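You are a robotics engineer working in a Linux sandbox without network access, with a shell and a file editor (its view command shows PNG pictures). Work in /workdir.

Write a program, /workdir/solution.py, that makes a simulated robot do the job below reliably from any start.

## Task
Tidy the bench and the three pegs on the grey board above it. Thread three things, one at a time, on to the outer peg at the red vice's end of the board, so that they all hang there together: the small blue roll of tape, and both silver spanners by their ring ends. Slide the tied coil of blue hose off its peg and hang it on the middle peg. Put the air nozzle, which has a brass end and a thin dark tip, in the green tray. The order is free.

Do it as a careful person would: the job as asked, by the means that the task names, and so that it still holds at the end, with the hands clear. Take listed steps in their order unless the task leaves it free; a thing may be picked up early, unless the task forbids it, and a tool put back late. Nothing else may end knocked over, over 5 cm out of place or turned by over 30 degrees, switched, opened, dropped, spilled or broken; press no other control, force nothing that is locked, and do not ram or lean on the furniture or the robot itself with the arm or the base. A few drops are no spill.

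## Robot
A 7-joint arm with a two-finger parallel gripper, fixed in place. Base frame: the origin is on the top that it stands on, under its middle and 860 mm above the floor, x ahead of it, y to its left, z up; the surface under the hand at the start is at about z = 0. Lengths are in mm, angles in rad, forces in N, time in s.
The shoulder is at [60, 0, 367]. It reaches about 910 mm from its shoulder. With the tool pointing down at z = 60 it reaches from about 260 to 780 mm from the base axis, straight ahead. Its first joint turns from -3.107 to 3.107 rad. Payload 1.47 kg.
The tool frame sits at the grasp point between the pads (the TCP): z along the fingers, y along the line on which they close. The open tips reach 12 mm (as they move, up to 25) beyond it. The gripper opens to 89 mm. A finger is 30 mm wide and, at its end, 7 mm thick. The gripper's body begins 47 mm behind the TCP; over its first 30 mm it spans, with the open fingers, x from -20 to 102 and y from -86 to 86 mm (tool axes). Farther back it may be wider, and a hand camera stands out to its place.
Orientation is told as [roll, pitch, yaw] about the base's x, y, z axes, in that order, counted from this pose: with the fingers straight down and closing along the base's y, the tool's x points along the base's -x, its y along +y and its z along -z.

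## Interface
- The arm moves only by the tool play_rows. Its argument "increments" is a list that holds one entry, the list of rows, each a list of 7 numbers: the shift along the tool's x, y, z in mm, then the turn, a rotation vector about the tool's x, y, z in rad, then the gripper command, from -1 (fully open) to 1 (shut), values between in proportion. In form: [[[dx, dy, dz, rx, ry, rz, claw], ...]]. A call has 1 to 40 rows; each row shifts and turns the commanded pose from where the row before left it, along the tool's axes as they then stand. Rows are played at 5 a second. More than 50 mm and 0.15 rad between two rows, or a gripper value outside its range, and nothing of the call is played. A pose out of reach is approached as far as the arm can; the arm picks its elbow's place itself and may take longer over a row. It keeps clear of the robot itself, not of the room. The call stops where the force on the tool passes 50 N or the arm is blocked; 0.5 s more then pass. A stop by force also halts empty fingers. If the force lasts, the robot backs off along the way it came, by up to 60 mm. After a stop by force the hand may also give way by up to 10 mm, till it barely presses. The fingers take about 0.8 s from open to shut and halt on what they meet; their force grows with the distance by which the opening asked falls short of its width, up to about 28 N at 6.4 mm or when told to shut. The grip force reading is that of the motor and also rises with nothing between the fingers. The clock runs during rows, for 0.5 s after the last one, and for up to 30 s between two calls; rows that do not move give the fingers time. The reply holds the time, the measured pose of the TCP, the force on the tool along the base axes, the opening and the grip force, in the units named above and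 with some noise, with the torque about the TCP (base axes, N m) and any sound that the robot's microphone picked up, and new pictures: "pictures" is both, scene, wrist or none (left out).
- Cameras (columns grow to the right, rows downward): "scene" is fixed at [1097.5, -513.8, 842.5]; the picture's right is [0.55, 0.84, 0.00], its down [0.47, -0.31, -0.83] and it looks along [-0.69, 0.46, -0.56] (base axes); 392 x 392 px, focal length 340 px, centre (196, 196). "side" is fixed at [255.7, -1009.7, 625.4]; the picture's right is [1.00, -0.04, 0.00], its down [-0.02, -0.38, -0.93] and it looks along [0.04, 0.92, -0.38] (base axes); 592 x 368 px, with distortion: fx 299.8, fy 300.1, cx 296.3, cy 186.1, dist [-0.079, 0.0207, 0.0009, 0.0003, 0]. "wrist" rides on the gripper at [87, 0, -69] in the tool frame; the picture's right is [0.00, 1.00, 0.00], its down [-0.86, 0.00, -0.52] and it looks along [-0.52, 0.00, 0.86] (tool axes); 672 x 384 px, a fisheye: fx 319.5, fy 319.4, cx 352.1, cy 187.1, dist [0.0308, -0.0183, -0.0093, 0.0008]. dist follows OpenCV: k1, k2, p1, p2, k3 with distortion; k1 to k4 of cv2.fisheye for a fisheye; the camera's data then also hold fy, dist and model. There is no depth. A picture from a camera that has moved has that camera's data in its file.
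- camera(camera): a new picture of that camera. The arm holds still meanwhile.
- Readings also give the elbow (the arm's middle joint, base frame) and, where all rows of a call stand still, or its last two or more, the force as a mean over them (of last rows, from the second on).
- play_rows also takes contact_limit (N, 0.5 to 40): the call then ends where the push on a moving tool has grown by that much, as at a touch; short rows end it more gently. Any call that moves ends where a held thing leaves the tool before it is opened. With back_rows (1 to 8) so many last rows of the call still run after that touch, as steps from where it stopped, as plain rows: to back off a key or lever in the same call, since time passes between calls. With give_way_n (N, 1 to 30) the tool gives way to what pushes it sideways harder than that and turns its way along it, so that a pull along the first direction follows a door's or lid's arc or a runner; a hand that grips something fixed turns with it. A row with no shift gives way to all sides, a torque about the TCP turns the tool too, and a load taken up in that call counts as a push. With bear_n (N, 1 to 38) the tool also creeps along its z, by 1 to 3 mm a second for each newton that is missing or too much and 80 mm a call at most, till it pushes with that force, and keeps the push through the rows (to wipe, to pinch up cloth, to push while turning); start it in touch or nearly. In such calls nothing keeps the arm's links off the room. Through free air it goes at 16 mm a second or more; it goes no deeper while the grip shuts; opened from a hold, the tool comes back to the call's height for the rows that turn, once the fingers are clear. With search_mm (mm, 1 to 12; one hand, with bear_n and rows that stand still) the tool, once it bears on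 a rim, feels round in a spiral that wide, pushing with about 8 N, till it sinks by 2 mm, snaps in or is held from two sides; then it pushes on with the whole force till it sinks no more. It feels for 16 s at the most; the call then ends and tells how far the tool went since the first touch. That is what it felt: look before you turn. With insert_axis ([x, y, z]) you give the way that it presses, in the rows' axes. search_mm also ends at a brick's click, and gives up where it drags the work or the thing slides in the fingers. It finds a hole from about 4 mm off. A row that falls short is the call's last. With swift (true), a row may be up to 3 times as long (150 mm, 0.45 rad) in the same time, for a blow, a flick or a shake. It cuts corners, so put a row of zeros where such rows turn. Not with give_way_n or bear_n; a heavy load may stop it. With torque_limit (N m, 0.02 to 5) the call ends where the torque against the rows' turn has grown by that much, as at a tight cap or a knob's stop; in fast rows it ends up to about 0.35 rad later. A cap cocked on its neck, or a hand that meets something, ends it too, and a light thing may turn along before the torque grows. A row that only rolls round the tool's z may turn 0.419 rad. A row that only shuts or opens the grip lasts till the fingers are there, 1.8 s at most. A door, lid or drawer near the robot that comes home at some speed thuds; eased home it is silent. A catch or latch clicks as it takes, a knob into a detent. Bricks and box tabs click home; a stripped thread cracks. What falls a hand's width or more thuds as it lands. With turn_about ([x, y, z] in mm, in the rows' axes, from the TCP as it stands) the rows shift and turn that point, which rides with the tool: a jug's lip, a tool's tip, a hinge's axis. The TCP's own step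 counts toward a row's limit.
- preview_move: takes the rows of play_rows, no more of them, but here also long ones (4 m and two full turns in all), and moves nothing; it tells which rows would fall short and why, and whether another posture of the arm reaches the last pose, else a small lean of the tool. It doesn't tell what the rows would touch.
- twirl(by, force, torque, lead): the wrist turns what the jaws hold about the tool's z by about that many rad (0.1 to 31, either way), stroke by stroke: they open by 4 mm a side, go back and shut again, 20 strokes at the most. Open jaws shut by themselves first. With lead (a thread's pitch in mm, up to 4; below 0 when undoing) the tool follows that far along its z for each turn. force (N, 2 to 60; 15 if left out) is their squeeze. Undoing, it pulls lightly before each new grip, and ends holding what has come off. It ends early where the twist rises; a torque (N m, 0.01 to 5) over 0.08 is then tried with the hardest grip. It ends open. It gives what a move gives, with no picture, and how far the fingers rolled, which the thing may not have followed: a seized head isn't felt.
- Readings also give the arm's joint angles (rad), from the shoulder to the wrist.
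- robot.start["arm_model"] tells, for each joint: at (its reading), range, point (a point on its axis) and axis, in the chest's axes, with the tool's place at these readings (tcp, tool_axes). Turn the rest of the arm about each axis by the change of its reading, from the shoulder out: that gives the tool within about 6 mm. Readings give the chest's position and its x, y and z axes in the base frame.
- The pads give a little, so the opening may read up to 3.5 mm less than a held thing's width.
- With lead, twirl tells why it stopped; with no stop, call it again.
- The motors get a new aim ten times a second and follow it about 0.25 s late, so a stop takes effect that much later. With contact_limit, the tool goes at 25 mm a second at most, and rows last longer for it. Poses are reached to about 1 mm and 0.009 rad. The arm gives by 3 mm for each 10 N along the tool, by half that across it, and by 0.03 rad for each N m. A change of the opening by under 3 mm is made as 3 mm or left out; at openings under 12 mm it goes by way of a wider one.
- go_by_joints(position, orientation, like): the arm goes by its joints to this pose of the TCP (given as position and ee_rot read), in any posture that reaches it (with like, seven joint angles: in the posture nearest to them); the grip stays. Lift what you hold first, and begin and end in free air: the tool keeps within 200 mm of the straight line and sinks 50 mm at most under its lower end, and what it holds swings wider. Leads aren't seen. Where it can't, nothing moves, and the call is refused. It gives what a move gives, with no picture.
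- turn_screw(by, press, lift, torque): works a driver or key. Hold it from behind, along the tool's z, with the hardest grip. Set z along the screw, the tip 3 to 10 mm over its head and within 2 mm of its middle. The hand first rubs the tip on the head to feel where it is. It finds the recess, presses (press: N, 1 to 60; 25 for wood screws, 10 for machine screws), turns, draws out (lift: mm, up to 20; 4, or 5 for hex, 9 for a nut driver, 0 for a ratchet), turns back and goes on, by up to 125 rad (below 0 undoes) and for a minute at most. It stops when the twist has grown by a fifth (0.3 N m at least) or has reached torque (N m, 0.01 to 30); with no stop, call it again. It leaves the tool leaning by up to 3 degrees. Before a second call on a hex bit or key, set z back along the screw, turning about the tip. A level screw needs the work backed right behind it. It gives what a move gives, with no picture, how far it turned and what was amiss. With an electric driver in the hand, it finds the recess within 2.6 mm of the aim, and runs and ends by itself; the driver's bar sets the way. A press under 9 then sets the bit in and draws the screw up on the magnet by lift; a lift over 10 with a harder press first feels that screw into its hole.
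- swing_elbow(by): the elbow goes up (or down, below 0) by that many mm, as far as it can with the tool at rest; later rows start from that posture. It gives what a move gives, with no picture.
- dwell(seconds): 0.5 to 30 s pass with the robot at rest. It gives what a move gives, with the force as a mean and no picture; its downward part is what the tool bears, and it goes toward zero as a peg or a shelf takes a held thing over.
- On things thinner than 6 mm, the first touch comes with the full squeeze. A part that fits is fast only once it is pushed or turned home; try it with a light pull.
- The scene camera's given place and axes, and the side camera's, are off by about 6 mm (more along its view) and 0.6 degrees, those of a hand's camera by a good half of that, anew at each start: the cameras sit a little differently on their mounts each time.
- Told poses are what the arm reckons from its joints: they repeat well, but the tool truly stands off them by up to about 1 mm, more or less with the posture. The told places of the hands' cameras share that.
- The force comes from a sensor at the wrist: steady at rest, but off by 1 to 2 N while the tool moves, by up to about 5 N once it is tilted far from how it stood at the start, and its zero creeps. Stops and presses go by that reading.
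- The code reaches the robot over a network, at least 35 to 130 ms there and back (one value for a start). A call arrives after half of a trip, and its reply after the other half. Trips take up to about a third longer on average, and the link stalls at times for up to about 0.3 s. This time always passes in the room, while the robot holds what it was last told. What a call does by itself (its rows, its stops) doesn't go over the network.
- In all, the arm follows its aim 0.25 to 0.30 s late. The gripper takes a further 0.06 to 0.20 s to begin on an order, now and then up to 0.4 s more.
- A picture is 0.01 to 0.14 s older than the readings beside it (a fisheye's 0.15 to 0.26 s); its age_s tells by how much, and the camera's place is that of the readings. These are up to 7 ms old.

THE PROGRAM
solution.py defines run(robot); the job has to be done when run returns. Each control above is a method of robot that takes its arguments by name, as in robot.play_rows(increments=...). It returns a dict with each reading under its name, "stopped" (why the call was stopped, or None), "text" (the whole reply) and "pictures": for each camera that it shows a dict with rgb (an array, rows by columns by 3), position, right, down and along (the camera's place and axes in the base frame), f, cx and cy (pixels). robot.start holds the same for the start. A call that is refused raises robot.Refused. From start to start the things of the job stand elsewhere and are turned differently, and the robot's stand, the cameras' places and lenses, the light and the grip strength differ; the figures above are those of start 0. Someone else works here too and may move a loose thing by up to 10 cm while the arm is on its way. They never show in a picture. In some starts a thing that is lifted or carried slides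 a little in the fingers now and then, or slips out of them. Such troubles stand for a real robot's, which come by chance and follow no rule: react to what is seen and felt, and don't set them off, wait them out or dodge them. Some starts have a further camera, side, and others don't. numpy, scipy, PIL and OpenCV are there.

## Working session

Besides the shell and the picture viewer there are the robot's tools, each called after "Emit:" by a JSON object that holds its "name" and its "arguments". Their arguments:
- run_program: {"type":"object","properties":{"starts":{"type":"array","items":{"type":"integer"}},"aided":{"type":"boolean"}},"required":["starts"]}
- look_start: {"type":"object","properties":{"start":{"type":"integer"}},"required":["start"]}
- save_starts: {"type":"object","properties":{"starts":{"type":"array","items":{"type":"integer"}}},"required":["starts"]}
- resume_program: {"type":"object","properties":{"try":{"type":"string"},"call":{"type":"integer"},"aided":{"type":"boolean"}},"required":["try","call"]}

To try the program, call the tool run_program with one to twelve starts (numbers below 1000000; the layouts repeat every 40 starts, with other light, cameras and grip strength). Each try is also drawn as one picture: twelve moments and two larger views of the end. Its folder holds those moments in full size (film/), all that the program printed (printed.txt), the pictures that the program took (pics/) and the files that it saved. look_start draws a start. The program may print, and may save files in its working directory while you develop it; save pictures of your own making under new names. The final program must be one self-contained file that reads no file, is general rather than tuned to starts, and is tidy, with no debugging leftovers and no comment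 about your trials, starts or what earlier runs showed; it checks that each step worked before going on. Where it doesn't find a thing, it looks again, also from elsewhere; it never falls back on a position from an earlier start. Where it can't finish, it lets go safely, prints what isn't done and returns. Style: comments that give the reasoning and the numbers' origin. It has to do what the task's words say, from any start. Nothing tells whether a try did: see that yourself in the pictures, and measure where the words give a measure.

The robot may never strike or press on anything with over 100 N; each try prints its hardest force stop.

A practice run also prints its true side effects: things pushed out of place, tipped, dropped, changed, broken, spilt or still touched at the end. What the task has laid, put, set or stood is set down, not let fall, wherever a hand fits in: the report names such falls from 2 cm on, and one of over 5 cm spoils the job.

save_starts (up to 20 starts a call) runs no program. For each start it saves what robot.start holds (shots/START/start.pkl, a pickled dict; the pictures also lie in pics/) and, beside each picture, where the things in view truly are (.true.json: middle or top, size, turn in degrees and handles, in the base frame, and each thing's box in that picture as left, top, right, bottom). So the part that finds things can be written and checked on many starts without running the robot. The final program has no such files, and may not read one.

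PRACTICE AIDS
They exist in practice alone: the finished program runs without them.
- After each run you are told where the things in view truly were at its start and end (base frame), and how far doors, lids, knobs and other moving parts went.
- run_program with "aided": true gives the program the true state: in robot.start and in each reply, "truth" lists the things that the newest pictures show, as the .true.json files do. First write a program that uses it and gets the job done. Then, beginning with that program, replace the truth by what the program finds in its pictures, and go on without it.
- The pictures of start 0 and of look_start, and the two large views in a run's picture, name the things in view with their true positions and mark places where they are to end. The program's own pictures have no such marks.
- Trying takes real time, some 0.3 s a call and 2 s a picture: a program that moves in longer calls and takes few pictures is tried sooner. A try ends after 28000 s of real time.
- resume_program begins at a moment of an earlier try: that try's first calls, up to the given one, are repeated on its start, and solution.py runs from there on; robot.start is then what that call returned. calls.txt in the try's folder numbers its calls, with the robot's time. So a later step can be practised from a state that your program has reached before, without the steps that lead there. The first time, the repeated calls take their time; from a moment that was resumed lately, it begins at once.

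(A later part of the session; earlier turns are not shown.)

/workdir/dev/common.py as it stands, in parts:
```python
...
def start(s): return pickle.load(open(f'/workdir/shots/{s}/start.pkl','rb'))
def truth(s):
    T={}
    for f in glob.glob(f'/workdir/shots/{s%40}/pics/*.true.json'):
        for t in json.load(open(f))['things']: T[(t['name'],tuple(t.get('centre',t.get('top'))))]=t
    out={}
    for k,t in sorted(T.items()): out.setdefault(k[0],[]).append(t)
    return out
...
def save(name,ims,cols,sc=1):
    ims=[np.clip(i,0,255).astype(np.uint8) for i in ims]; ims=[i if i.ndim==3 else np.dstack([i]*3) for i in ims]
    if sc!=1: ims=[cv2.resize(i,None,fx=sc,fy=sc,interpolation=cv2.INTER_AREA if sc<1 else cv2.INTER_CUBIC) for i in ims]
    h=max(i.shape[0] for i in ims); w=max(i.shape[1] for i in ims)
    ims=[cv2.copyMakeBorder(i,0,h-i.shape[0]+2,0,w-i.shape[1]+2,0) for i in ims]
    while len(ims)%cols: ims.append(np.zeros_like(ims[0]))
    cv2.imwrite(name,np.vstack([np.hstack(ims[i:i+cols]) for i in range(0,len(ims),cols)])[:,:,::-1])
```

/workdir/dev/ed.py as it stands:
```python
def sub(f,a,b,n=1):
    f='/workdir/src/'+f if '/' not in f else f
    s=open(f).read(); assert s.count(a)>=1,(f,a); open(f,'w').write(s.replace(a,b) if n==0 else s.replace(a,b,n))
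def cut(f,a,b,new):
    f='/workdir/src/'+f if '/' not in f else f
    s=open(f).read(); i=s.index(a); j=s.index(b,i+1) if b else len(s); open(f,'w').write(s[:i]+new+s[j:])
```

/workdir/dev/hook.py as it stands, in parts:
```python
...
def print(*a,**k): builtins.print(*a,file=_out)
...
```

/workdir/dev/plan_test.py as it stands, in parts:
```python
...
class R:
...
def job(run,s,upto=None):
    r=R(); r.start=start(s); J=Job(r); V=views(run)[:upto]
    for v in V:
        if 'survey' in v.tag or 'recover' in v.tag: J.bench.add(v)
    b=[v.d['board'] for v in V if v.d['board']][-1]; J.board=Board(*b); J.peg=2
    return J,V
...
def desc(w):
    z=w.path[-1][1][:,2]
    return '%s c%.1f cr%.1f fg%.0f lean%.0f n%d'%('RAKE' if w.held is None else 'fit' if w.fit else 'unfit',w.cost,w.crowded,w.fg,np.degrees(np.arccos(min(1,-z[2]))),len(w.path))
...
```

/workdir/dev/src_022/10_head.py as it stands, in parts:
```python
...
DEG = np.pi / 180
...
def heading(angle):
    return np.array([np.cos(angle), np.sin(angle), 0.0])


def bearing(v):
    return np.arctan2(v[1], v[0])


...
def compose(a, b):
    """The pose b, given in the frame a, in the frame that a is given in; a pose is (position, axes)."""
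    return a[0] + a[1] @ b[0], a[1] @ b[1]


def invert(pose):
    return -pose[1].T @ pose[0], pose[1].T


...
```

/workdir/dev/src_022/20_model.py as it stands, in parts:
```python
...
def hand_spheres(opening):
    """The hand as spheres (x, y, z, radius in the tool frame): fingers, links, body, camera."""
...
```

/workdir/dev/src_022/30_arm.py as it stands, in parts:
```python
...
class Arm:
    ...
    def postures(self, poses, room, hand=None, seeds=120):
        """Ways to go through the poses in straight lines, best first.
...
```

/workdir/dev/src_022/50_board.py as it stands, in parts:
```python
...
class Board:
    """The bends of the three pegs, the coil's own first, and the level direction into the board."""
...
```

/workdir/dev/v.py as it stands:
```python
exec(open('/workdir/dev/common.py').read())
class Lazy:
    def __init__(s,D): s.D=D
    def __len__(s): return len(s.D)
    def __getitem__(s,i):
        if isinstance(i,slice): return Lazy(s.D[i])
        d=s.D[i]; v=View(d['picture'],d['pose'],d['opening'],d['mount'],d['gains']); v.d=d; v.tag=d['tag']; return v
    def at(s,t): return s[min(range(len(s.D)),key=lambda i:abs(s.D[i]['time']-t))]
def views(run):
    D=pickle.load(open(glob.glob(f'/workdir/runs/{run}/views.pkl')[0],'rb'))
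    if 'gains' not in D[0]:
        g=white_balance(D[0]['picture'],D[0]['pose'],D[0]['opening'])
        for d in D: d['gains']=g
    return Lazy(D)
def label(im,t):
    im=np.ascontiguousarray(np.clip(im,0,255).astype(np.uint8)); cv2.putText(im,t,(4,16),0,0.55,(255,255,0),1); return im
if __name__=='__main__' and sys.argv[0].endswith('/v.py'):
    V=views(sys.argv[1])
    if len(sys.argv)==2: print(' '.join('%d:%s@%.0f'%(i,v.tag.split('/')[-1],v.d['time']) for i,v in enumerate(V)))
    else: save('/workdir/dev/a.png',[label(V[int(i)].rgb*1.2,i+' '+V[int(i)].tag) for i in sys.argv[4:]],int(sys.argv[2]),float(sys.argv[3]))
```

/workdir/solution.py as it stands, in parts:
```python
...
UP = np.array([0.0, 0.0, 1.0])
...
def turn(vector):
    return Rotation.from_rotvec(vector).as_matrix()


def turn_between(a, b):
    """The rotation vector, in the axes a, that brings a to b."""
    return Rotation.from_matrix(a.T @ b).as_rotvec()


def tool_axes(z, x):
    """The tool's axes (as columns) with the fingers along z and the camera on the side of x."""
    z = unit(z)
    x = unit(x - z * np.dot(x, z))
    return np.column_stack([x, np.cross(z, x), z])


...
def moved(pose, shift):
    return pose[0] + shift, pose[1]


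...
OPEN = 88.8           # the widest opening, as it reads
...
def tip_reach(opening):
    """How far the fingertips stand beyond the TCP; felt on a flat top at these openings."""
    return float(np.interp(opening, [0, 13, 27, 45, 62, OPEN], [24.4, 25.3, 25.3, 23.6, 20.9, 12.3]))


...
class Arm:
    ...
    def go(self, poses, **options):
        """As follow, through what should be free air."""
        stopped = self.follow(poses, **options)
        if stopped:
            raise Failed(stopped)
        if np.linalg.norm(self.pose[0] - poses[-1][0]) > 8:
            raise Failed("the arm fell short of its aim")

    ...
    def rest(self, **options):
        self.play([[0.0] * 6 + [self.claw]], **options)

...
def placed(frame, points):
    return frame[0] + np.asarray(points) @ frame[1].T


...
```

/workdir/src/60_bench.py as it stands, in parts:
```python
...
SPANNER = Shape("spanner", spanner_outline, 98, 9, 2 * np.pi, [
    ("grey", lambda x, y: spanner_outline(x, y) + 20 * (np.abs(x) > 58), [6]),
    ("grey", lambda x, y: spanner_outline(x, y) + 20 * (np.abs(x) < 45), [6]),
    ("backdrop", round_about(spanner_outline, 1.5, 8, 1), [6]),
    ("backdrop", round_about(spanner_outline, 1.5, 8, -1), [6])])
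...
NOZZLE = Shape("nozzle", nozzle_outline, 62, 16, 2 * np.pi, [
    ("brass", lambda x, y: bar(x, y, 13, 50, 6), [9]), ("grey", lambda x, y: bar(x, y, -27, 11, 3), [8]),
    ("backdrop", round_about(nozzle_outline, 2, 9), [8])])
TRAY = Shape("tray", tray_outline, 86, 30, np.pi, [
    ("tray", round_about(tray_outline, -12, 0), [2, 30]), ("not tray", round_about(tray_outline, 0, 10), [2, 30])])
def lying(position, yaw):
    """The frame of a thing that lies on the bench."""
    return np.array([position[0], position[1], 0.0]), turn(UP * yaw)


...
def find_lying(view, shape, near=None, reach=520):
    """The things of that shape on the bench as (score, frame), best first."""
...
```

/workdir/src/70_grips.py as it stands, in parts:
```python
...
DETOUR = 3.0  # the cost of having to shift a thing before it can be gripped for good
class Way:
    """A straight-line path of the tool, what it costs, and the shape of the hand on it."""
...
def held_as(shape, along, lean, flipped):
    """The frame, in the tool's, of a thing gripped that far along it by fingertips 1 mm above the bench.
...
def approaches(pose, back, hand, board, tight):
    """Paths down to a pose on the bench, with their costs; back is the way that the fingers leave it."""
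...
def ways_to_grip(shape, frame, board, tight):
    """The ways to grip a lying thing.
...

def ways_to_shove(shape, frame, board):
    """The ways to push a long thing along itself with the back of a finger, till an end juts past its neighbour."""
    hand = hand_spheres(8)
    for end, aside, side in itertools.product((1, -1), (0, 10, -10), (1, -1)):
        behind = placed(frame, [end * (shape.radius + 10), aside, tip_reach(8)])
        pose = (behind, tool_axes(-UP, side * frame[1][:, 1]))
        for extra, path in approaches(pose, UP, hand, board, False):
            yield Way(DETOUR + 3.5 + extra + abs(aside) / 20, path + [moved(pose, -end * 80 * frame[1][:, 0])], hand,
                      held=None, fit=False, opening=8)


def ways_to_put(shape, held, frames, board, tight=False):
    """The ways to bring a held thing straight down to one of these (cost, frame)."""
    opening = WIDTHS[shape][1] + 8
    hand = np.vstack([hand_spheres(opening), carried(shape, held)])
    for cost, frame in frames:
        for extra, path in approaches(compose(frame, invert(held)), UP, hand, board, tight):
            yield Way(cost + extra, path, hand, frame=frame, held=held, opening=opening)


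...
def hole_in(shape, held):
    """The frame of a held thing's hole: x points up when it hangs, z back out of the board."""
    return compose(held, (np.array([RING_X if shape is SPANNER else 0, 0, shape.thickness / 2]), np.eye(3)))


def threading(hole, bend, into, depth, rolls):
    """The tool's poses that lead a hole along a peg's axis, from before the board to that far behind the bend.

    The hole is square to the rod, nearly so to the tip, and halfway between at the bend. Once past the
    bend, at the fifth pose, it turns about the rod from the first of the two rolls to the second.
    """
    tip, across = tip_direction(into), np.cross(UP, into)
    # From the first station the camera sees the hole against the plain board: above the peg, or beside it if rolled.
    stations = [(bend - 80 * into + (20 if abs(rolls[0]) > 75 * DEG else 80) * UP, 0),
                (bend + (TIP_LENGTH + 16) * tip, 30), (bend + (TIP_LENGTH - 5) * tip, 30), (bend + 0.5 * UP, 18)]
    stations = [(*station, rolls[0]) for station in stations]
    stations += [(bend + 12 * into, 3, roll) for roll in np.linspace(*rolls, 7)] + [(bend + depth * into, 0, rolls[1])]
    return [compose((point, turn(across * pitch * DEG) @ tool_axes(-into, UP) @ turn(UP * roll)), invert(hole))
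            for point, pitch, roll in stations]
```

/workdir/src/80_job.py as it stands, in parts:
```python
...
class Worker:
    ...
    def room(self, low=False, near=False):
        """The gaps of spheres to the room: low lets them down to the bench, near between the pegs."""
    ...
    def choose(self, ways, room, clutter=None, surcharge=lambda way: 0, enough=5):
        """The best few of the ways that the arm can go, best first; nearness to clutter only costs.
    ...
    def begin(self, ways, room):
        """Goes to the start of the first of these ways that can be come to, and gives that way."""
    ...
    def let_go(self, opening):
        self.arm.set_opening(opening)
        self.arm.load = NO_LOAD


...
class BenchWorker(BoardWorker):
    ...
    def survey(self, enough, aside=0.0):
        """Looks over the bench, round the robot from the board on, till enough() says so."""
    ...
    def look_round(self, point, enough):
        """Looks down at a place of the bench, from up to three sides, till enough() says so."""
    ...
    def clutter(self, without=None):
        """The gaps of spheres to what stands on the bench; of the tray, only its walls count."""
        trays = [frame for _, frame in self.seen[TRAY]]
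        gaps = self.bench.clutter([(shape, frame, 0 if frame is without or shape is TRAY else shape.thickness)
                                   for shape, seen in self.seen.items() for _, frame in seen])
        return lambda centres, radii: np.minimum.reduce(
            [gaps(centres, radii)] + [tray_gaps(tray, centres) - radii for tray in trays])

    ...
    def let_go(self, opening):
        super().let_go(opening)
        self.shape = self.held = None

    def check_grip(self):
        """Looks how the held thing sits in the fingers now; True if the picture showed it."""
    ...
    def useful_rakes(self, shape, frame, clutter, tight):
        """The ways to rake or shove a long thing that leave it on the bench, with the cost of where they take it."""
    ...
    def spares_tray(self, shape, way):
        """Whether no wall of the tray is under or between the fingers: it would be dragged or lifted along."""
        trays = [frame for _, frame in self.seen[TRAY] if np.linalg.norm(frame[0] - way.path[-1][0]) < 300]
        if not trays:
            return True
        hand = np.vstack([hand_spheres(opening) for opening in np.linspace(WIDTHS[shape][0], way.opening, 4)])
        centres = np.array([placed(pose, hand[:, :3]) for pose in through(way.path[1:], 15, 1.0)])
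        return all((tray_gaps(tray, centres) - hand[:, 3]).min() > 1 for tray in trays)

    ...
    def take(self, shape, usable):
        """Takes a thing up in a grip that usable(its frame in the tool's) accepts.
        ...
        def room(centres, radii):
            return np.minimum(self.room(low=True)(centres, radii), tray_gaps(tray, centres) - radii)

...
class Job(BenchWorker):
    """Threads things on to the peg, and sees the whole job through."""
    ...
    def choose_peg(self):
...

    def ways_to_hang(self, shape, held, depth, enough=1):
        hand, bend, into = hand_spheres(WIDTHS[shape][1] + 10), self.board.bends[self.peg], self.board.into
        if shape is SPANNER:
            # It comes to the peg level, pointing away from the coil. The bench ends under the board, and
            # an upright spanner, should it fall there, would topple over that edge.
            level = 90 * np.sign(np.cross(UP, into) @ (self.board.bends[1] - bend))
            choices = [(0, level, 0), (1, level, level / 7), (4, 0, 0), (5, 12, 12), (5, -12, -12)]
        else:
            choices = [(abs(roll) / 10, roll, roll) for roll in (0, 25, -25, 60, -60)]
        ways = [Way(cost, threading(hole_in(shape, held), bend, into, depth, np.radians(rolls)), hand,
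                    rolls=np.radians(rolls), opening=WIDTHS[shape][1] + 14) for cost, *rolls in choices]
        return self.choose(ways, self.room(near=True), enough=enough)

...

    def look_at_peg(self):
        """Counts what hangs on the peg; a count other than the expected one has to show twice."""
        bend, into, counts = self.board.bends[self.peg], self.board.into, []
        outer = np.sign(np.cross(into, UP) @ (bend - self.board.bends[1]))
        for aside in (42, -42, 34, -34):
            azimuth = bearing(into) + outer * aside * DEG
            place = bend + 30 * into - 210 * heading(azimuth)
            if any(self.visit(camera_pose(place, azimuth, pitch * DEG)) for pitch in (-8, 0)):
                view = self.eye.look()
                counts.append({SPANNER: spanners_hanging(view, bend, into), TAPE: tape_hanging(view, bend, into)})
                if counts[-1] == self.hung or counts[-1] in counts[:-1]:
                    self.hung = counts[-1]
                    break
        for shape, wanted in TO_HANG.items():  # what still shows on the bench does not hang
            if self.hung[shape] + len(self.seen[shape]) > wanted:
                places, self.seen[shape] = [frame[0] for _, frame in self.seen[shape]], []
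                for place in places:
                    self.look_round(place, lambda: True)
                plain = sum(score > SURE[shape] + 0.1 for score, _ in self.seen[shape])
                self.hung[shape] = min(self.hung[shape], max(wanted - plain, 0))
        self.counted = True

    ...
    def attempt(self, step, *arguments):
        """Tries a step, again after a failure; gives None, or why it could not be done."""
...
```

```bash
cd /workdir && cat > dev/t.py <<'E'
exec(open('/workdir/dev/plan_test.py').read().split("if __name__")[0])
J,V=job('022_start59',59,25)
tray=lying([702.3,-41.5],94*DEG); J.seen[TRAY]=[(1,tray)]
def plan(frame,tight):
    J.seen[NOZZLE]=[(1,frame)]; room=J.room(low=True); clutter=J.clutter(frame); t=time.time()
    ways=[*ways_to_grip(NOZZLE,frame,J.board,tight),*J.useful_rakes(NOZZLE,frame,clutter,tight)]; n=len(ways)
    ways=[w for w in ways if J.spares_tray(NOZZLE,w)]; t1=time.time()-t
    W=J.choose(ways,room,clutter,enough=3)
    for w in W: w.fg=0
    print(frame[0],tight,n,len(ways),'%.1fs %.1fs'%(t1,time.time()-t),[(desc(w),'op%.0f'%w.opening,(invert(frame)[0]+invert(frame)[1]@w.path[-1][0]).round().tolist()) for w in W[:2]])
for frame in (lying([656.5,23.2],22*DEG),compose(tray,lying([63.5,0],92*DEG)),compose(tray,lying([0,58.5],2*DEG)),compose(tray,lying([70,10],90*DEG)),compose(tray,lying([0,0],42*DEG))):
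    for tight in (False,True): plan(frame,tight)
# partial view
v=views('022_start46')[37]; print([(round(s,2),f[0],bearing(f[1][:,0])/DEG) for s,f in find_lying(v,SPANNER,np.array([290,75,0.]),130)])
E
python3 dev/t.py
```

```text
Traceback (most recent call last):
  File "/workdir/dev/t.py", line 2, in <module>
    J,V=job('022_start59',59,25)
        ~~~^^^^^^^^^^^^^^^^^^^^^
  File "<string>", line 5, in job
  File "<string>", line 5, in start
FileNotFoundError: [Errno 2] No such file or directory: '/workdir/shots/59/start.pkl'
```

```bash
cd /workdir && sed -i 's/r.start=start(s); J=Job(r); V=/r.start=start(s%40); J=Job(r); V=/' dev/plan_test.py && python3 dev/t.py; cat > dev/t2.py <<'E'
exec(open('/workdir/dev/plan_test.py').read().split("if __name__")[0])
np.set_printoptions(precision=2)
for x in (420,470,570):
    r=R(); r.start=start(2); J=Job(r); into=heading(np.pi/2); ac=heading(0); p=np.array([x,550,460.]); J.board=Board([p-320*ac,p-160*ac,p],into); J.peg=2
    if x==420: print(J.arm.model.low,J.arm.model.high)
    for roll in (90,60,45,0):
        path=threading(hole_in(SPANNER,held_as(SPANNER,20,0,0)),p,into,45,np.radians([roll,0]))
        P=J.arm.postures(path,J.room(near=True),hand_spheres(26),seeds=200)
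        print(x,roll,len(P),'%.1f'%P[0][0],P[0][1],P[0][2])
E
python3 dev/t2.py
```

```text
[656.5  23.2   0. ] False 216 0 0.4s 0.4s []
[656.5  23.2   0. ] True 4704 259 9.3s 9.5s [('RAKE c6.9 cr0.5 fg0 lean30 n4', 'op8', [-43.0, 69.0, 29.0]), ('RAKE c7.8 cr0.5 fg0 lean0 n4', 'op8', [-20.0, 50.0, 25.0])]
[697.87  21.85   0.  ] False 216 0 0.5s 0.5s []
[697.87  21.85   0.  ] True 4698 2 8.9s 9.0s []
[643.94 -45.58   0.  ] False 201 0 0.4s 0.4s []
[643.94 -45.58   0.  ] True 4273 0 9.1s 9.1s []
[687.44  27.63   0.  ] False 216 0 0.4s 0.4s []
[687.44  27.63   0.  ] True 4698 2 9.9s 10.0s []
[702.3 -41.5   0. ] False 171 66 0.5s 0.6s [('fit c0.0 cr0.0 fg0 lean0 n3', 'op32', [0.0, 0.0, 26.0]), ('fit c0.8 cr0.0 fg0 lean15 n3', 'op32', [1.0, 0.0, 29.0])]
[702.3 -41.5   0. ] True 3423 1462 9.5s 10.3s [('fit c0.0 cr0.0 fg0 lean0 n3', 'op23', [0.0, 0.0, 26.0]), ('fit c0.7 cr0.0 fg0 lean0 n3', 'op23', [0.0, 0.0, 26.0])]
[(0.5, array([286.3,  77.3,   0. ]), np.float64(-26.159655824303623))]
[-2.99 -1.96 -2.99  0.56 -2.99 -1.6  -2.99] [2.99 2.   2.99 3.1  2.99 3.05 2.99]
420 90 23 -0.1 [ 0.43  0.56 -0.03  1.71 -1.29 -1.28 -0.73] [ 0.54  0.74  0.19  1.71 -1.08 -1.07  0.53]
420 60 21 -0.7 [ 0.59  0.5  -0.24  1.69 -1.26 -1.32 -0.1 ] [ 0.69  0.73 -0.01  1.69 -1.02 -1.15  0.6 ]
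420 45 28 -0.7 [ 0.6   0.49 -0.23  1.75 -1.24 -1.32  0.11] [ 0.7   0.73 -0.03  1.69 -1.01 -1.16  0.61]
420 0 79 -1.5 [ 0.5  -0.06  0.09  2.23  1.93  1.1  -2.26] [ 0.59  0.33  0.24  1.95  2.14  0.94 -2.5 ]
470 90 7 0.1 [-0.6   1.49  1.71  2.   -0.39  0.18 -2.61] [-0.25  1.46  1.63  1.93  0.24 -0.11 -1.7 ]
470 60 14 -0.4 [-0.65  1.16  1.74  1.98  0.53  0.21 -2.7 ] [-0.24  1.41  1.67  1.87  0.78 -0.07 -2.17]
470 45 43 -0.9 [ 1.68  0.73 -1.54  1.99  2.3   1.72 -2.69] [ 1.66  0.78 -1.17  1.88  2.47  1.45 -2.07]
470 0 78 -1.5 [ 0.69  0.08 -0.17  2.08  1.88  1.15 -2.22] [ 0.76  0.42 -0.03  1.82  2.09  1.02 -2.39]
570 90 3 1.0 [-0.43  1.55  1.75  1.57 -0.36  0.46 -2.71] [-0.16  1.44  1.56  1.55  0.19  0.19 -1.63]
570 60 22 -0.5 [-0.45  1.05  1.48  1.55  0.64  0.52 -2.75] [-0.13  1.2   1.38  1.49  0.87  0.31 -2.07]
570 45 58 -1.0 [ 1.05  0.63 -0.92  1.56  2.1   1.54 -2.72] [ 1.1   0.78 -0.69  1.48  2.24  1.31 -2.09]
570 0 63 -1.4 [ 0.45  0.36 -0.03  1.72  1.79  1.21 -2.12] [ 0.58  0.67  0.08  1.45  1.9   1.02 -2.23]
```

```bash
cd /workdir && cat > dev/e.py <<'E'
exec(open('/workdir/dev/ed.py').read())
cut('70_grips.py','def ways_to_shove(','def ways_to_put(','''def ways_to_shove(shape, frame, board):
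    """The ways to push a long thing along itself with the back of a finger, till an end juts past its neighbour."""
    hand = hand_spheres(8)
    tips = np.array([[x, y, tip_reach(8)] for x in (-15, 15) for y in (-11, 11)])  # the fingertips' corners
    leans = ((0, 0), (20, 0), (-20, 0), (0, 20), (0, -20))
    for end, aside, side, lean in itertools.product((1, -1), (0, 8, -8, 13, -13), (1, -1), leans):
        axes = tool_axes(-UP, side * frame[1][:, 1]) @ turn(np.radians([*lean, 0]))
        behind = placed(frame, [end * (shape.radius + 12), aside, 0]) - axes @ tips.mean(0) * [1, 1, 0]
        pose = (behind - UP * (tips @ axes[2]).min(), axes)
        for extra, path in approaches(pose, -axes[:, 2], hand, board, False):
            yield Way(DETOUR + 3.5 + extra + abs(aside) / 10 + np.abs(lean).sum() / 40,
                      path + [moved(pose, -end * 80 * frame[1][:, 0])], hand, held=None, fit=False, opening=8)


''')
sub('70_grips.py','''    # From the first station the camera sees the hole against the plain board: above the peg, or beside it if rolled.
    stations = [(bend - 80 * into + (20 if abs(rolls[0]) > 75 * DEG else 80) * UP, 0),
''','''    # From the first station the camera sees the hole against the plain board: above the peg, or beside it if rolled.
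    stations = [(bend - 80 * into + (20 + 60 * np.cos(rolls[0] - rolls[1])) * UP, 0),
''')
sub('80_job.py',"hand[:, 3]).min() > 1 for tray","hand[:, 3]).min() > 0.5 for tray")
E
python3 dev/e.py; python3 dev/t.py | grep True
cat > dev/drop.py <<'E'

# ---- DROP PROBE
def _probe(robot):
    J=Job(robot); J.attempt(J.find_board); J.survey(lambda: len(J.seen[SPANNER])>1); J.choose_peg()
    bend,into=J.board.bends[J.peg],J.board.into; rnd=np.random.default_rng(int(abs(robot.start['position'][0])*10)); res=[]
    side=np.sign(np.cross(UP,into)@(J.board.bends[1]-bend)); k=[int(rnd.integers(3))]
    def ways(shape,held,depth,enough=1):
        r=np.radians([side*(0,50,85)[k[0]%3],0])
        return J.choose([Way(0,threading(hole_in(shape,held),bend,into,45,r),hand_spheres(26),rolls=r,opening=30) for _ in range(3)],J.room(near=True),enough=enough)
    def once():
        J.take(SPANNER,lambda held: bool(ways(SPANNER,held,45)))
        way=J.begin(ways(SPANNER,J.held,45,3),J.room(near=True)); J.check_grip()
        u=rnd.uniform(0,1); a,b=way.path[:2]
        J.arm.go([(a[0]+u*(b[0]-a[0]),a[1]@turn(u*turn_between(a[1],b[1])))],step=10,contact_limit=4)
        at=compose(J.arm.pose,J.held)[0]; J.let_go(OPEN*0.4); J.arm.rest(); J.arm.rest(); J.arm.go([a]); J.way=None
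        n=len(J.seen[SPANNER]); J.lost_at[SPANNER]=at; J.look_round(at,lambda: len(J.seen[SPANNER])>n)
        T=[t for t in robot.camera(camera='scene').get('truth',[]) if 'spanner' in t['name']]
        P=[np.array(t.get('centre',t.get('top'))) for t in T]
        res.append('roll %d u %.1f found %d truth(in,side,z) %s'%((0,50,85)[k[0]%3],u,len(J.seen[SPANNER])>n,[np.round([(p-bend)@into,(p-bend)@np.cross(into,UP),p[2]]).astype(int).tolist() for p in P]))
        if len(J.seen[SPANNER])>n: J.seen[SPANNER].sort(key=lambda s:np.linalg.norm(s[1][0]-at))
        k[0]+=1
    for _ in range(8):
        if not J.seen[SPANNER]: break
        r=J.attempt(once)
        if r: res.append(r); break
    builtins.print('\n'.join(res))
_run=_probe
E
cat src/*.py dev/hook.py dev/drop.py > solution.py; python3 -m py_compile solution.py
```

```text
[656.5  23.2   0. ] True 4792 283 10.1s 10.3s [('RAKE c6.9 cr0.5 fg0 lean30 n4', 'op8', [-43.0, 69.0, 29.0]), ('RAKE c7.8 cr0.5 fg0 lean0 n4', 'op8', [-20.0, 50.0, 25.0])]
[697.87  21.85   0.  ] True 4742 10 9.9s 10.2s [('RAKE c12.5 cr0.5 fg0 lean20 n4', 'op8', [15.0, -13.0, 27.0]), ('RAKE c12.5 cr7.7 fg0 lean20 n4', 'op8', [15.0, -13.0, 27.0])]
[643.94 -45.58   0.  ] True 4317 10 9.7s 9.8s [('RAKE c13.1 cr0.0 fg0 lean20 n4', 'op8', [6.0, 22.0, 29.0]), ('RAKE c13.1 cr0.0 fg0 lean20 n4', 'op8', [6.0, 22.0, 29.0])]
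[687.44  27.63   0.  ] True 4742 20 9.8s 10.2s [('RAKE c8.0 cr0.0 fg0 lean20 n4', 'op8', [15.0, -13.0, 27.0]), ('RAKE c7.5 cr0.2 fg0 lean20 n4', 'op8', [15.0, -8.0, 27.0])]
[702.3 -41.5   0. ] True 3467 1615 9.0s 9.8s [('fit c0.0 cr0.0 fg0 lean0 n3', 'op23', [0.0, 0.0, 26.0]), ('fit c0.7 cr0.0 fg0 lean0 n3', 'op23', [0.0, 0.0, 26.0])]
```

Emit:
{"name": "run_program", "arguments": {"starts": [2,6,14,22], "aided": true}}

```text
start 2: the program ran to its end; ended at 838 s after 415 calls; force stops 0; side effects: spanner on the floor; brass nozzle is still touched; spanner was dropped, not set down; spanner was dropped, not set down; picture: runs/023_start2/film.png
truly, at the start (base frame, mm): insulating tape middle [317.0, -81.0, 10.0], turned 128.0 degrees; right peg top [470.0, 580.0, 463.0], turned 0.0 degrees; spanner middle [226.0, 86.0, 4.0], turned 175.0 degrees; spanner middle [470.0, 207.0, 4.0], turned -116.0 degrees; tied hose coil middle [150.0, 582.0, 405.0], turned 0.0 degrees; middle peg top [310.0, 580.0, 463.0], turned 0.0 degrees; brass air nozzle middle [497.0, 472.0, 7.0], turned 47.0 degrees; green pass tray middle [503.0, -37.0, 15.0], turned -24.0 degrees
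truly, at the end (base frame, mm): insulating tape middle [317.0, -81.0, 10.0], turned 128.0 degrees; right peg top [470.0, 580.0, 463.0], turned 0.0 degrees; spanner middle [157.0, 739.0, -849.0], turned 125.0 degrees; spanner middle [478.0, 492.0, 4.0], turned 57.0 degrees; tied hose coil middle [150.0, 582.0, 405.0], turned 0.0 degrees; middle peg top [310.0, 580.0, 463.0], turned 0.0 degrees; brass air nozzle middle [494.0, 473.0, 7.0], turned 50.0 degrees; green pass tray middle [503.0, -37.0, 15.0], turned -24.0 degrees; gauge plunger middle [340.0, 350.0, 125.0], slid to -0.0 (shut 0.0, open 40.0); vice jaw middle [760.0, 470.0, 70.0], slid to -0.0 (shut 0.0, open 80.0); steel setting disc middle [291.0, 250.0, 5.0], turned 0.0 degrees; vice screw bar middle [835.0, 470.0, 46.0], turned to -0.0 degrees (shut 0.0, open 200.0); blue rag middle [694.0, 199.0, 3.0], its own corners [[645.0, 140.0, 1.0], [650.0, 139.0, 3.0], [651.0, 141.0, 5.0], [646.0, 144.0, 6.0]], 27% lying open; throttle knob middle [110.0, 385.0, 41.0], turned to 90.0 degrees (shut -90.0, open 90.0)
truly, parts that move: gauge plunger slides from 0 (shut) to 40 (open) mm: -0 at the start, -0 to -0 on the way, -0 at the end; hand valve lever turns from -20 (shut) to 20 (open) degrees: -20 at the start, -20 to -20 on the way, -20 at the end; vice jaw slides from 0 (shut) to 80 (open) mm: -0 at the start, -0 to -0 on the way, -0 at the end; throttle knob turns from -90 (shut) to 90 (open) degrees: 90 at the start, 90 to 90 on the way, 90 at the end; test cylinder rod slides from 0 (shut) to 60 (open) mm: 0 at the start, 0 to 0 on the way, 0 at the end; vice screw bar turns from 0 (shut) to 200 (open) degrees: -0 at the start, -0 to -0 on the way, -0 at the end
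roll 85 u 0.4 found 0 truth(in,side,z) [[187, -314, -849], [-343, 1, 4]]
roll 0 u 0.3 found 1 truth(in,side,z) [[187, -314, -849], [-75, -115, 4]]
the fingers came down on something beside the spanner
 held thing left the tool; the commanded pose is now the measured one')
 393.2  ! take(spanner ) Failed('the fingers stand 19 mm apart, so they have not got the spanner')
 455.9  ! take(spanner ) Failed('the fingers stand 18 mm apart, so they have not got the spanner')
 582.8  ! take(spanner ) Failed('stopped in row 14: the held thing left the tool; the commanded pose is now the measured one')
 647.4  ! begin() Failed('the held thing left the tool; the commanded pose is now the measured one')
 700.4  ! take(spanner ) Failed('the fingers stand 0 mm apart, so they have not got the spanner')
 737.6  ! take(spanner ) Failed('the fingers came down on something beside the spanner')
 787.3  ! take(spanner ) Failed('the fingers stand 0 mm apart, so they have not got the spanner')
 838.0  ! take(spanner ) Failed('the fingers came down on something beside the spanner')
 838.0  END views 57 cpu 111

start 6: the program ran to its end; ended at 752 s after 430 calls; force stops 0; side effects: spanner on the floor; spanner was dropped, not set down; spanner was dropped, not set down; picture: runs/023_start6/film.png
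truly, at the start (base frame, mm): insulating tape middle [358.0, -75.0, 10.0], turned 67.0 degrees; right peg top [470.0, 580.0, 463.0], turned 0.0 degrees; spanner middle [284.0, 76.0, 4.0], turned 156.0 degrees; spanner middle [506.0, 209.0, 4.0], turned -117.0 degrees; tied hose coil middle [150.0, 582.0, 405.0], turned 0.0 degrees; middle peg top [310.0, 580.0, 463.0], turned 0.0 degrees; brass air nozzle middle [337.0, 198.0, 7.0], turned 122.0 degrees; green pass tray middle [569.0, 24.0, 15.0], turned -99.0 degrees
truly, at the end (base frame, mm): insulating tape middle [358.0, -75.0, 10.0], turned 67.0 degrees; right peg top [470.0, 580.0, 463.0], turned 0.0 degrees; spanner middle [714.0, 762.0, -848.0], turned 96.0 degrees; spanner middle [466.0, 612.0, 3.0], turned -57.0 degrees; tied hose coil middle [150.0, 582.0, 405.0], turned 0.0 degrees; middle peg top [310.0, 580.0, 463.0], turned 0.0 degrees; brass air nozzle middle [337.0, 198.0, 7.0], turned 122.0 degrees; green pass tray middle [569.0, 24.0, 15.0], turned -99.0 degrees; gauge plunger middle [340.0, 350.0, 125.0], slid to -0.0 (shut 0.0, open 40.0); blue rag middle [694.0, 199.0, 3.0], its own corners [[645.0, 140.0, 1.0], [650.0, 139.0, 3.0], [651.0, 141.0, 5.0], [646.0, 144.0, 6.0]], 27% lying open; vice jaw middle [760.0, 470.0, 70.0], slid to 0.0 (shut 0.0, open 80.0); vice screw bar middle [835.0, 470.0, 46.0], turned to 0.0 degrees (shut 0.0, open 200.0); steel setting disc middle [250.0, 188.0, 5.0], turned 0.0 degrees
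truly, parts that move: gauge plunger slides from 0 (shut) to 40 (open) mm: -0 at the start, -0 to -0 on the way, -0 at the end; hand valve lever turns from -20 (shut) to 20 (open) degrees: -20 at the start, -20 to -20 on the way, -20 at the end; vice jaw slides from 0 (shut) to 80 (open) mm: -0 at the start, -0 to -0 on the way, 0 at the end; throttle knob turns from -90 (shut) to 90 (open) degrees: 90 at the start, 90 to 90 on the way, 90 at the end; test cylinder rod slides from 0 (shut) to 60 (open) mm: 0 at the start, 0 to 0 on the way, 0 at the end; vice screw bar turns from 0 (shut) to 200 (open) degrees: -0 at the start, -0 to -0 on the way, 0 at the end; red air valve lever turns from 90 (shut) to 0 (open) degrees: 0 at the start, 0 to 0 on the way, 0 at the end
roll 85 u 0.8 found 1 truth(in,side,z) [[-110, 28, 4], [-340, 38, 4]]
roll 0 u 0.1 found 1 truth(in,side,z) [[-79, 32, 4], [-340, 38, 4]]
roll 50 u 0.7 found 1 truth(in,side,z) [[39, -69, 4], [-340, 38, 4]]
roll 85 u 0.0 found 1 truth(in,side,z) [[-34, -35, 4], [-69, -41, 4]]
roll 0 u 0.4 found 0 truth(in,side,z) [[-33, -36, 4], [52, -8, 5]]
roll 50 u 0.9 found 0 truth(in,side,z) [[213, 245, -848], [63, -3, 3]]
 748.2  END views 58 cpu 137

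start 14: the program ran to its end; ended at 591 s after 323 calls; force stops 0; side effects: spanner on the floor; spanner on the floor; spanner was dropped, not set down; spanner was dropped, not set down; picture: runs/023_start14/film.png
truly, at the start (base frame, mm): insulating tape middle [309.0, -45.0, 10.0], turned 30.0 degrees; right peg top [470.0, 580.0, 463.0], turned 0.0 degrees; spanner middle [279.0, 95.0, 4.0], turned 52.0 degrees; spanner middle [421.0, 167.0, 4.0], turned -126.0 degrees; tied hose coil middle [150.0, 582.0, 405.0], turned 0.0 degrees; middle peg top [310.0, 580.0, 463.0], turned 0.0 degrees; brass air nozzle middle [511.0, 300.0, 7.0], turned -176.0 degrees; green pass tray middle [600.0, 23.0, 15.0], turned 37.0 degrees
truly, at the end (base frame, mm): insulating tape middle [309.0, -45.0, 10.0], turned 30.0 degrees; right peg top [470.0, 580.0, 463.0], turned 0.0 degrees; spanner middle [1207.0, 1157.0, -856.0], turned -172.0 degrees; spanner middle [528.0, 1006.0, -856.0], turned 172.0 degrees; tied hose coil middle [150.0, 582.0, 405.0], turned 0.0 degrees; middle peg top [310.0, 580.0, 463.0], turned 0.0 degrees; brass air nozzle middle [511.0, 300.0, 7.0], turned -176.0 degrees; green pass tray middle [600.0, 23.0, 15.0], turned 37.0 degrees; gauge plunger middle [340.0, 350.0, 125.0], slid to -0.0 (shut 0.0, open 40.0); blue rag middle [694.0, 199.0, 3.0], its own corners [[645.0, 140.0, 1.0], [650.0, 139.0, 3.0], [651.0, 141.0, 5.0], [646.0, 144.0, 6.0]], 27% lying open; vice jaw middle [760.0, 470.0, 70.0], slid to -0.0 (shut 0.0, open 80.0); steel setting disc middle [250.0, 213.0, 5.0], turned 0.0 degrees
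truly, parts that move: gauge plunger slides from 0 (shut) to 40 (open) mm: -0 at the start, -0 to -0 on the way, -0 at the end; hand valve lever turns from -20 (shut) to 20 (open) degrees: -20 at the start, -20 to -20 on the way, -20 at the end; vice jaw slides from 0 (shut) to 80 (open) mm: -0 at the start, -0 to -0 on the way, -0 at the end; throttle knob turns from -90 (shut) to 90 (open) degrees: 90 at the start, 90 to 90 on the way, 90 at the end; test cylinder rod slides from 0 (shut) to 60 (open) mm: 0 at the start, 0 to 0 on the way, 0 at the end; vice screw bar turns from 0 (shut) to 200 (open) degrees: -0 at the start, -0 to -0 on the way, -0 at the end; blue release sleeve slides from 0 (shut) to 5 (open) mm: -0 at the start, -0 to -0 on the way, -0 at the end; red air valve lever turns from 90 (shut) to 0 (open) degrees: 0 at the start, 0 to 0 on the way, 0 at the end
roll 0 u 0.6 found 1 truth(in,side,z) [[24, 40, 4], [-384, -46, 4]]
roll 50 u 0.9 found 1 truth(in,side,z) [[-80, -152, 10], [-384, -46, 4]]
roll 85 u 0.9 found 0 truth(in,side,z) [[611, 735, -856], [-384, -46, 4]]
roll 0 u 0.9 found 0 truth(in,side,z) [[611, 735, -856], [456, 57, -856]]
 586.8  END views 48 cpu 106

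start 22: the program ran to its end; ended at 428 s after 259 calls; force stops 0; side effects: spanner was dropped, not set down; spanner was dropped, not set down; picture: runs/023_start22/film.png
truly, at the start (base frame, mm): insulating tape middle [323.0, 6.0, 10.0], turned 166.0 degrees; right peg top [470.0, 580.0, 463.0], turned 0.0 degrees; spanner middle [221.0, 107.0, 4.0], turned 175.0 degrees; spanner middle [386.0, 184.0, 4.0], turned 94.0 degrees; tied hose coil middle [150.0, 582.0, 405.0], turned 0.0 degrees; middle peg top [310.0, 580.0, 463.0], turned 0.0 degrees; brass air nozzle middle [564.0, 490.0, 7.0], turned 164.0 degrees; green pass tray middle [585.0, -24.0, 15.0], turned -145.0 degrees
truly, at the end (base frame, mm): insulating tape middle [323.0, 6.0, 10.0], turned 166.0 degrees; right peg top [470.0, 580.0, 463.0], turned 0.0 degrees; spanner middle [574.0, 433.0, 19.0], turned 161.0 degrees; spanner middle [485.0, 640.0, 2.0], turned -131.0 degrees; tied hose coil middle [150.0, 582.0, 405.0], turned 0.0 degrees; middle peg top [310.0, 580.0, 463.0], turned 0.0 degrees; brass air nozzle middle [489.0, 576.0, 7.0], turned -120.0 degrees; green pass tray middle [585.0, -24.0, 15.0], turned -145.0 degrees; gauge plunger middle [340.0, 350.0, 125.0], slid to -0.0 (shut 0.0, open 40.0); blue rag middle [694.0, 199.0, 3.0], its own corners [[645.0, 140.0, 1.0], [650.0, 139.0, 3.0], [651.0, 141.0, 5.0], [646.0, 144.0, 6.0]], 27% lying open; vice jaw middle [760.0, 470.0, 70.0], slid to 0.0 (shut 0.0, open 80.0); steel setting disc middle [216.0, 250.0, 5.0], turned 0.0 degrees
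truly, parts that move: gauge plunger slides from 0 (shut) to 40 (open) mm: -0 at the start, -0 to -0 on the way, -0 at the end; hand valve lever turns from -20 (shut) to 20 (open) degrees: -20 at the start, -20 to -20 on the way, -20 at the end; vice jaw slides from 0 (shut) to 80 (open) mm: -0 at the start, -0 to -0 on the way, 0 at the end; throttle knob turns from -90 (shut) to 90 (open) degrees: 90 at the start, 90 to 90 on the way, 90 at the end; test cylinder rod slides from 0 (shut) to 60 (open) mm: 0 at the start, 0 to 0 on the way, 0 at the end; vice screw bar turns from 0 (shut) to 200 (open) degrees: 0 at the start, 0 to 0 on the way, 0 at the end
roll 50 u 0.0 found 1 truth(in,side,z) [[-444, -247, 4], [-138, 76, 4]]
roll 85 u 0.1 found 0 truth(in,side,z) [[-444, -247, 4], [90, 16, 2]]
roll 0 u 0.5 found 0 truth(in,side,z) [[-117, 105, 19], [90, 16, 2]]
 138.2  ! take(spanner ) Failed('the fingers stand 0 mm apart, so they have not got the spanner')
 424.5  END views 38 cpu 76
```

```bash
cd /workdir && cat > dev/e.py <<'E'
exec(open('/workdir/dev/ed.py').read())
old=open('/workdir/dev/src_022/70_grips.py').read(); cut('70_grips.py','def threading(',None,old[old.index('def threading('):])
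old=open('/workdir/dev/src_022/80_job.py').read(); cut('80_job.py','    def ways_to_hang(','    def look_at_peg(',old[old.index('    def ways_to_hang('):old.index('    def look_at_peg(')])
E
python3 dev/e.py; grep -h 'pegs' runs/023_*/log.txt | grep -v 'mount \[ *-\?0\. ' | cut -c1-230; grep -h 'grip spanner' runs/023_*/log.txt | awk '{print $1,$4,$6,$8,$9,$10,$11}' | tr '\n' ';' | cut -c1-1500; for r in 6 22; do python3 dev/v.py 023_start$r | tr ' ' '\n' | tail -16 | tr '\n' ' '; echo; done
```

```text
  73.8    pegs [[308.1, 551.3, 460.0], [468.7, 550.3, 460.1]] 89.7 mount [1.  4.2 5.8] [0.36, -0.32, 0.2] [[0.7, 0.4, 0.3, 1.0, 0.7, 2.3, 1.0], [0.3, 0.6, 0.6, 0.1, 0.3, 0.2, 0.4, 0.3, 0.2]]
  53.6    pegs [[310.1, 551.2, 459.5], [470.4, 550.5, 459.9]] 89.8 mount [ 1.2  2.4 -0.6] [-0.16, 0.03, -0.21] [[0.2, 0.1, 0.3, 0.5, 0.1, 0.7], [0.4, 0.1, 0.4, 0.3, 0.3, 0.4, 0.1, 0.1, 0.1]]
  53.7    pegs [[307.9, 550.4, 460.1], [468.9, 549.9, 460.2]] 89.8 mount [ 2.1  3.3 -1.3] [-0.2, -0.63, 0.01] [[0.5, 0.1, 0.6, 0.5, 0.3, 1.8], [0.5, 0.3, 0.6, 0.4, 0.1, 0.0, 0.5, 0.0, 0.4]]
  51.7    pegs [[308.4, 549.6, 459.9], [468.6, 549.5, 459.9]] 89.9 mount [-1.1  0.2 -1.8] [0.07, -0.01, -0.21] [[0.2, 0.2, 0.2, 0.5, 0.1, 1.0], [0.4, 0.4, 0.3, 0.2, 0.1, 0.3, 0.2, 0.2, 0.4]]
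170.9 True 13.2 [-0.2 0.8 -0.5] [0.;192.1 True 13.2 [ 0.2 -1.8 1.;311.2 True 13.6 [-0.2 0. -0.1] [0.;332.6 True 13.6 [1. 0. 0.3] [0.;441.1 False 12.7 [0. 0. 0.] [0.;461.8 False 12.7 [0. 0. 0.] [0.;536.6 True 13.2 [ 0.8 -0.6 0.;551.5 True 13.2 [ 0.6 -0.4 0.;153.1 True 13.2 [1.8 0.2 0. ];213.6 True 13.2 [-0.2 0. 0. ];248.8 True 13.2 [-0.2 -0.2 0.7] [;322.5 True 13.2 [-2. 0.2 -1.5] [0.;337.7 True 13.2 [1.6 0.2 1.2] [;506.8 False 14.1 [0. 0. 0.] [0.;579.5 True 13.2 [-0.2 0.4 0. ];636.0 True 13.2 [1.2 0.2 0. ];191.6 True 13.2 [0.8 0.6 0. ];221.7 True 13.2 [ 1.1 -0.6 0.3];273.0 True 13.6 [ 0.2 -0.6 0.;291.1 True 13.6 [1.9 0.6 0.1] [;371.7 True 13.2 [2.1 0.2 0.6] [;393.4 True 13.2 [ 1.2 -0.8 -0.;140.8 True 13.2 [ 1. 1. -0.];159.2 True 13.2 [-0.2 -0.8 -0.2] [0.;214.9 True 13.2 [1.3 0.6 0.6] [;243.3 True 13.2 [-0.8 -1.4 0. ];297.1 True 13.6 [-0.5 0.4 -0.1] [0.;324.5 True 13.6 [ 1.1 -0.8 0.1];439.8 True 13.2 [-2. -0.6 -1.1] [0.;454.7 True 13.2 [3.3 0.4 1.5] [;588.0 True 13.2 [ 1.2 -0.2 0.;605.8 True 13.2 [-1. -0.4 0. ];695.9 False 13.2 [0. 0. 0.] [0.;713.4 False 13.2 [0. 0. 0.] [0.;
42:take@524 43:take@532 44:take@560 45:take@574 46:take@588 47:@606 48:@622 49:@630 50:@638 51:take@667 52:take@683 53:take@696 54:@713 55:@731 56:@739 57:@748 
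22:@222 23:@237 24:take@247 25:take@260 26:take@273 27:@291 28:@308 29:@316 30:@325 31:take@339 32:take@353 33:take@372 34:@393 35:@409 36:@416 37:@424 
```

```bash
cd /workdir && cat > dev/t.py <<'E'
exec(open('/workdir/dev/v.py').read())
ims=[]
for run,I in (('023_start6',(48,49,55,56)),('023_start22',(28,35))):
    V=views(run)
    for i in I:
        v=V[i]; ims.append(label(v.rgb*1.1,'%s %d'%(run,i))); print(run,i,v.position.round(),[('%.2f'%s,f[0][:2].round().tolist(),round(bearing(f[1][:,0])/DEG)) for s,f in find_lying(v,SPANNER,np.array([470,550,0.]),250)])
save('dev/a.png',ims,2,1)
E
python3 dev/t.py
```

```text
023_start6 48 [467. 480. 421.] [('0.79', [431.0, 516.0], -158), ('0.47', [463.0, 593.0], 119)]
023_start6 49 [370. 365. 420.] [('0.78', [432.0, 516.0], -158), ('0.45', [464.0, 592.0], 120), ('0.36', [229.0, 429.0], 87), ('0.35', [367.0, 488.0], 25)]
023_start6 55 [524. 499. 421.] [('0.49', [465.0, 611.0], 124), ('0.30', [358.0, 430.0], 7)]
023_start6 56 [421. 389. 421.] [('0.48', [465.0, 611.0], 124)]
023_start22 28 [546. 480. 422.] [('0.31', [481.0, 640.0], 50), ('0.30', [246.0, 412.0], -162)]
023_start22 35 [471. 482. 422.] [('0.54', [483.0, 641.0], 50)]
```

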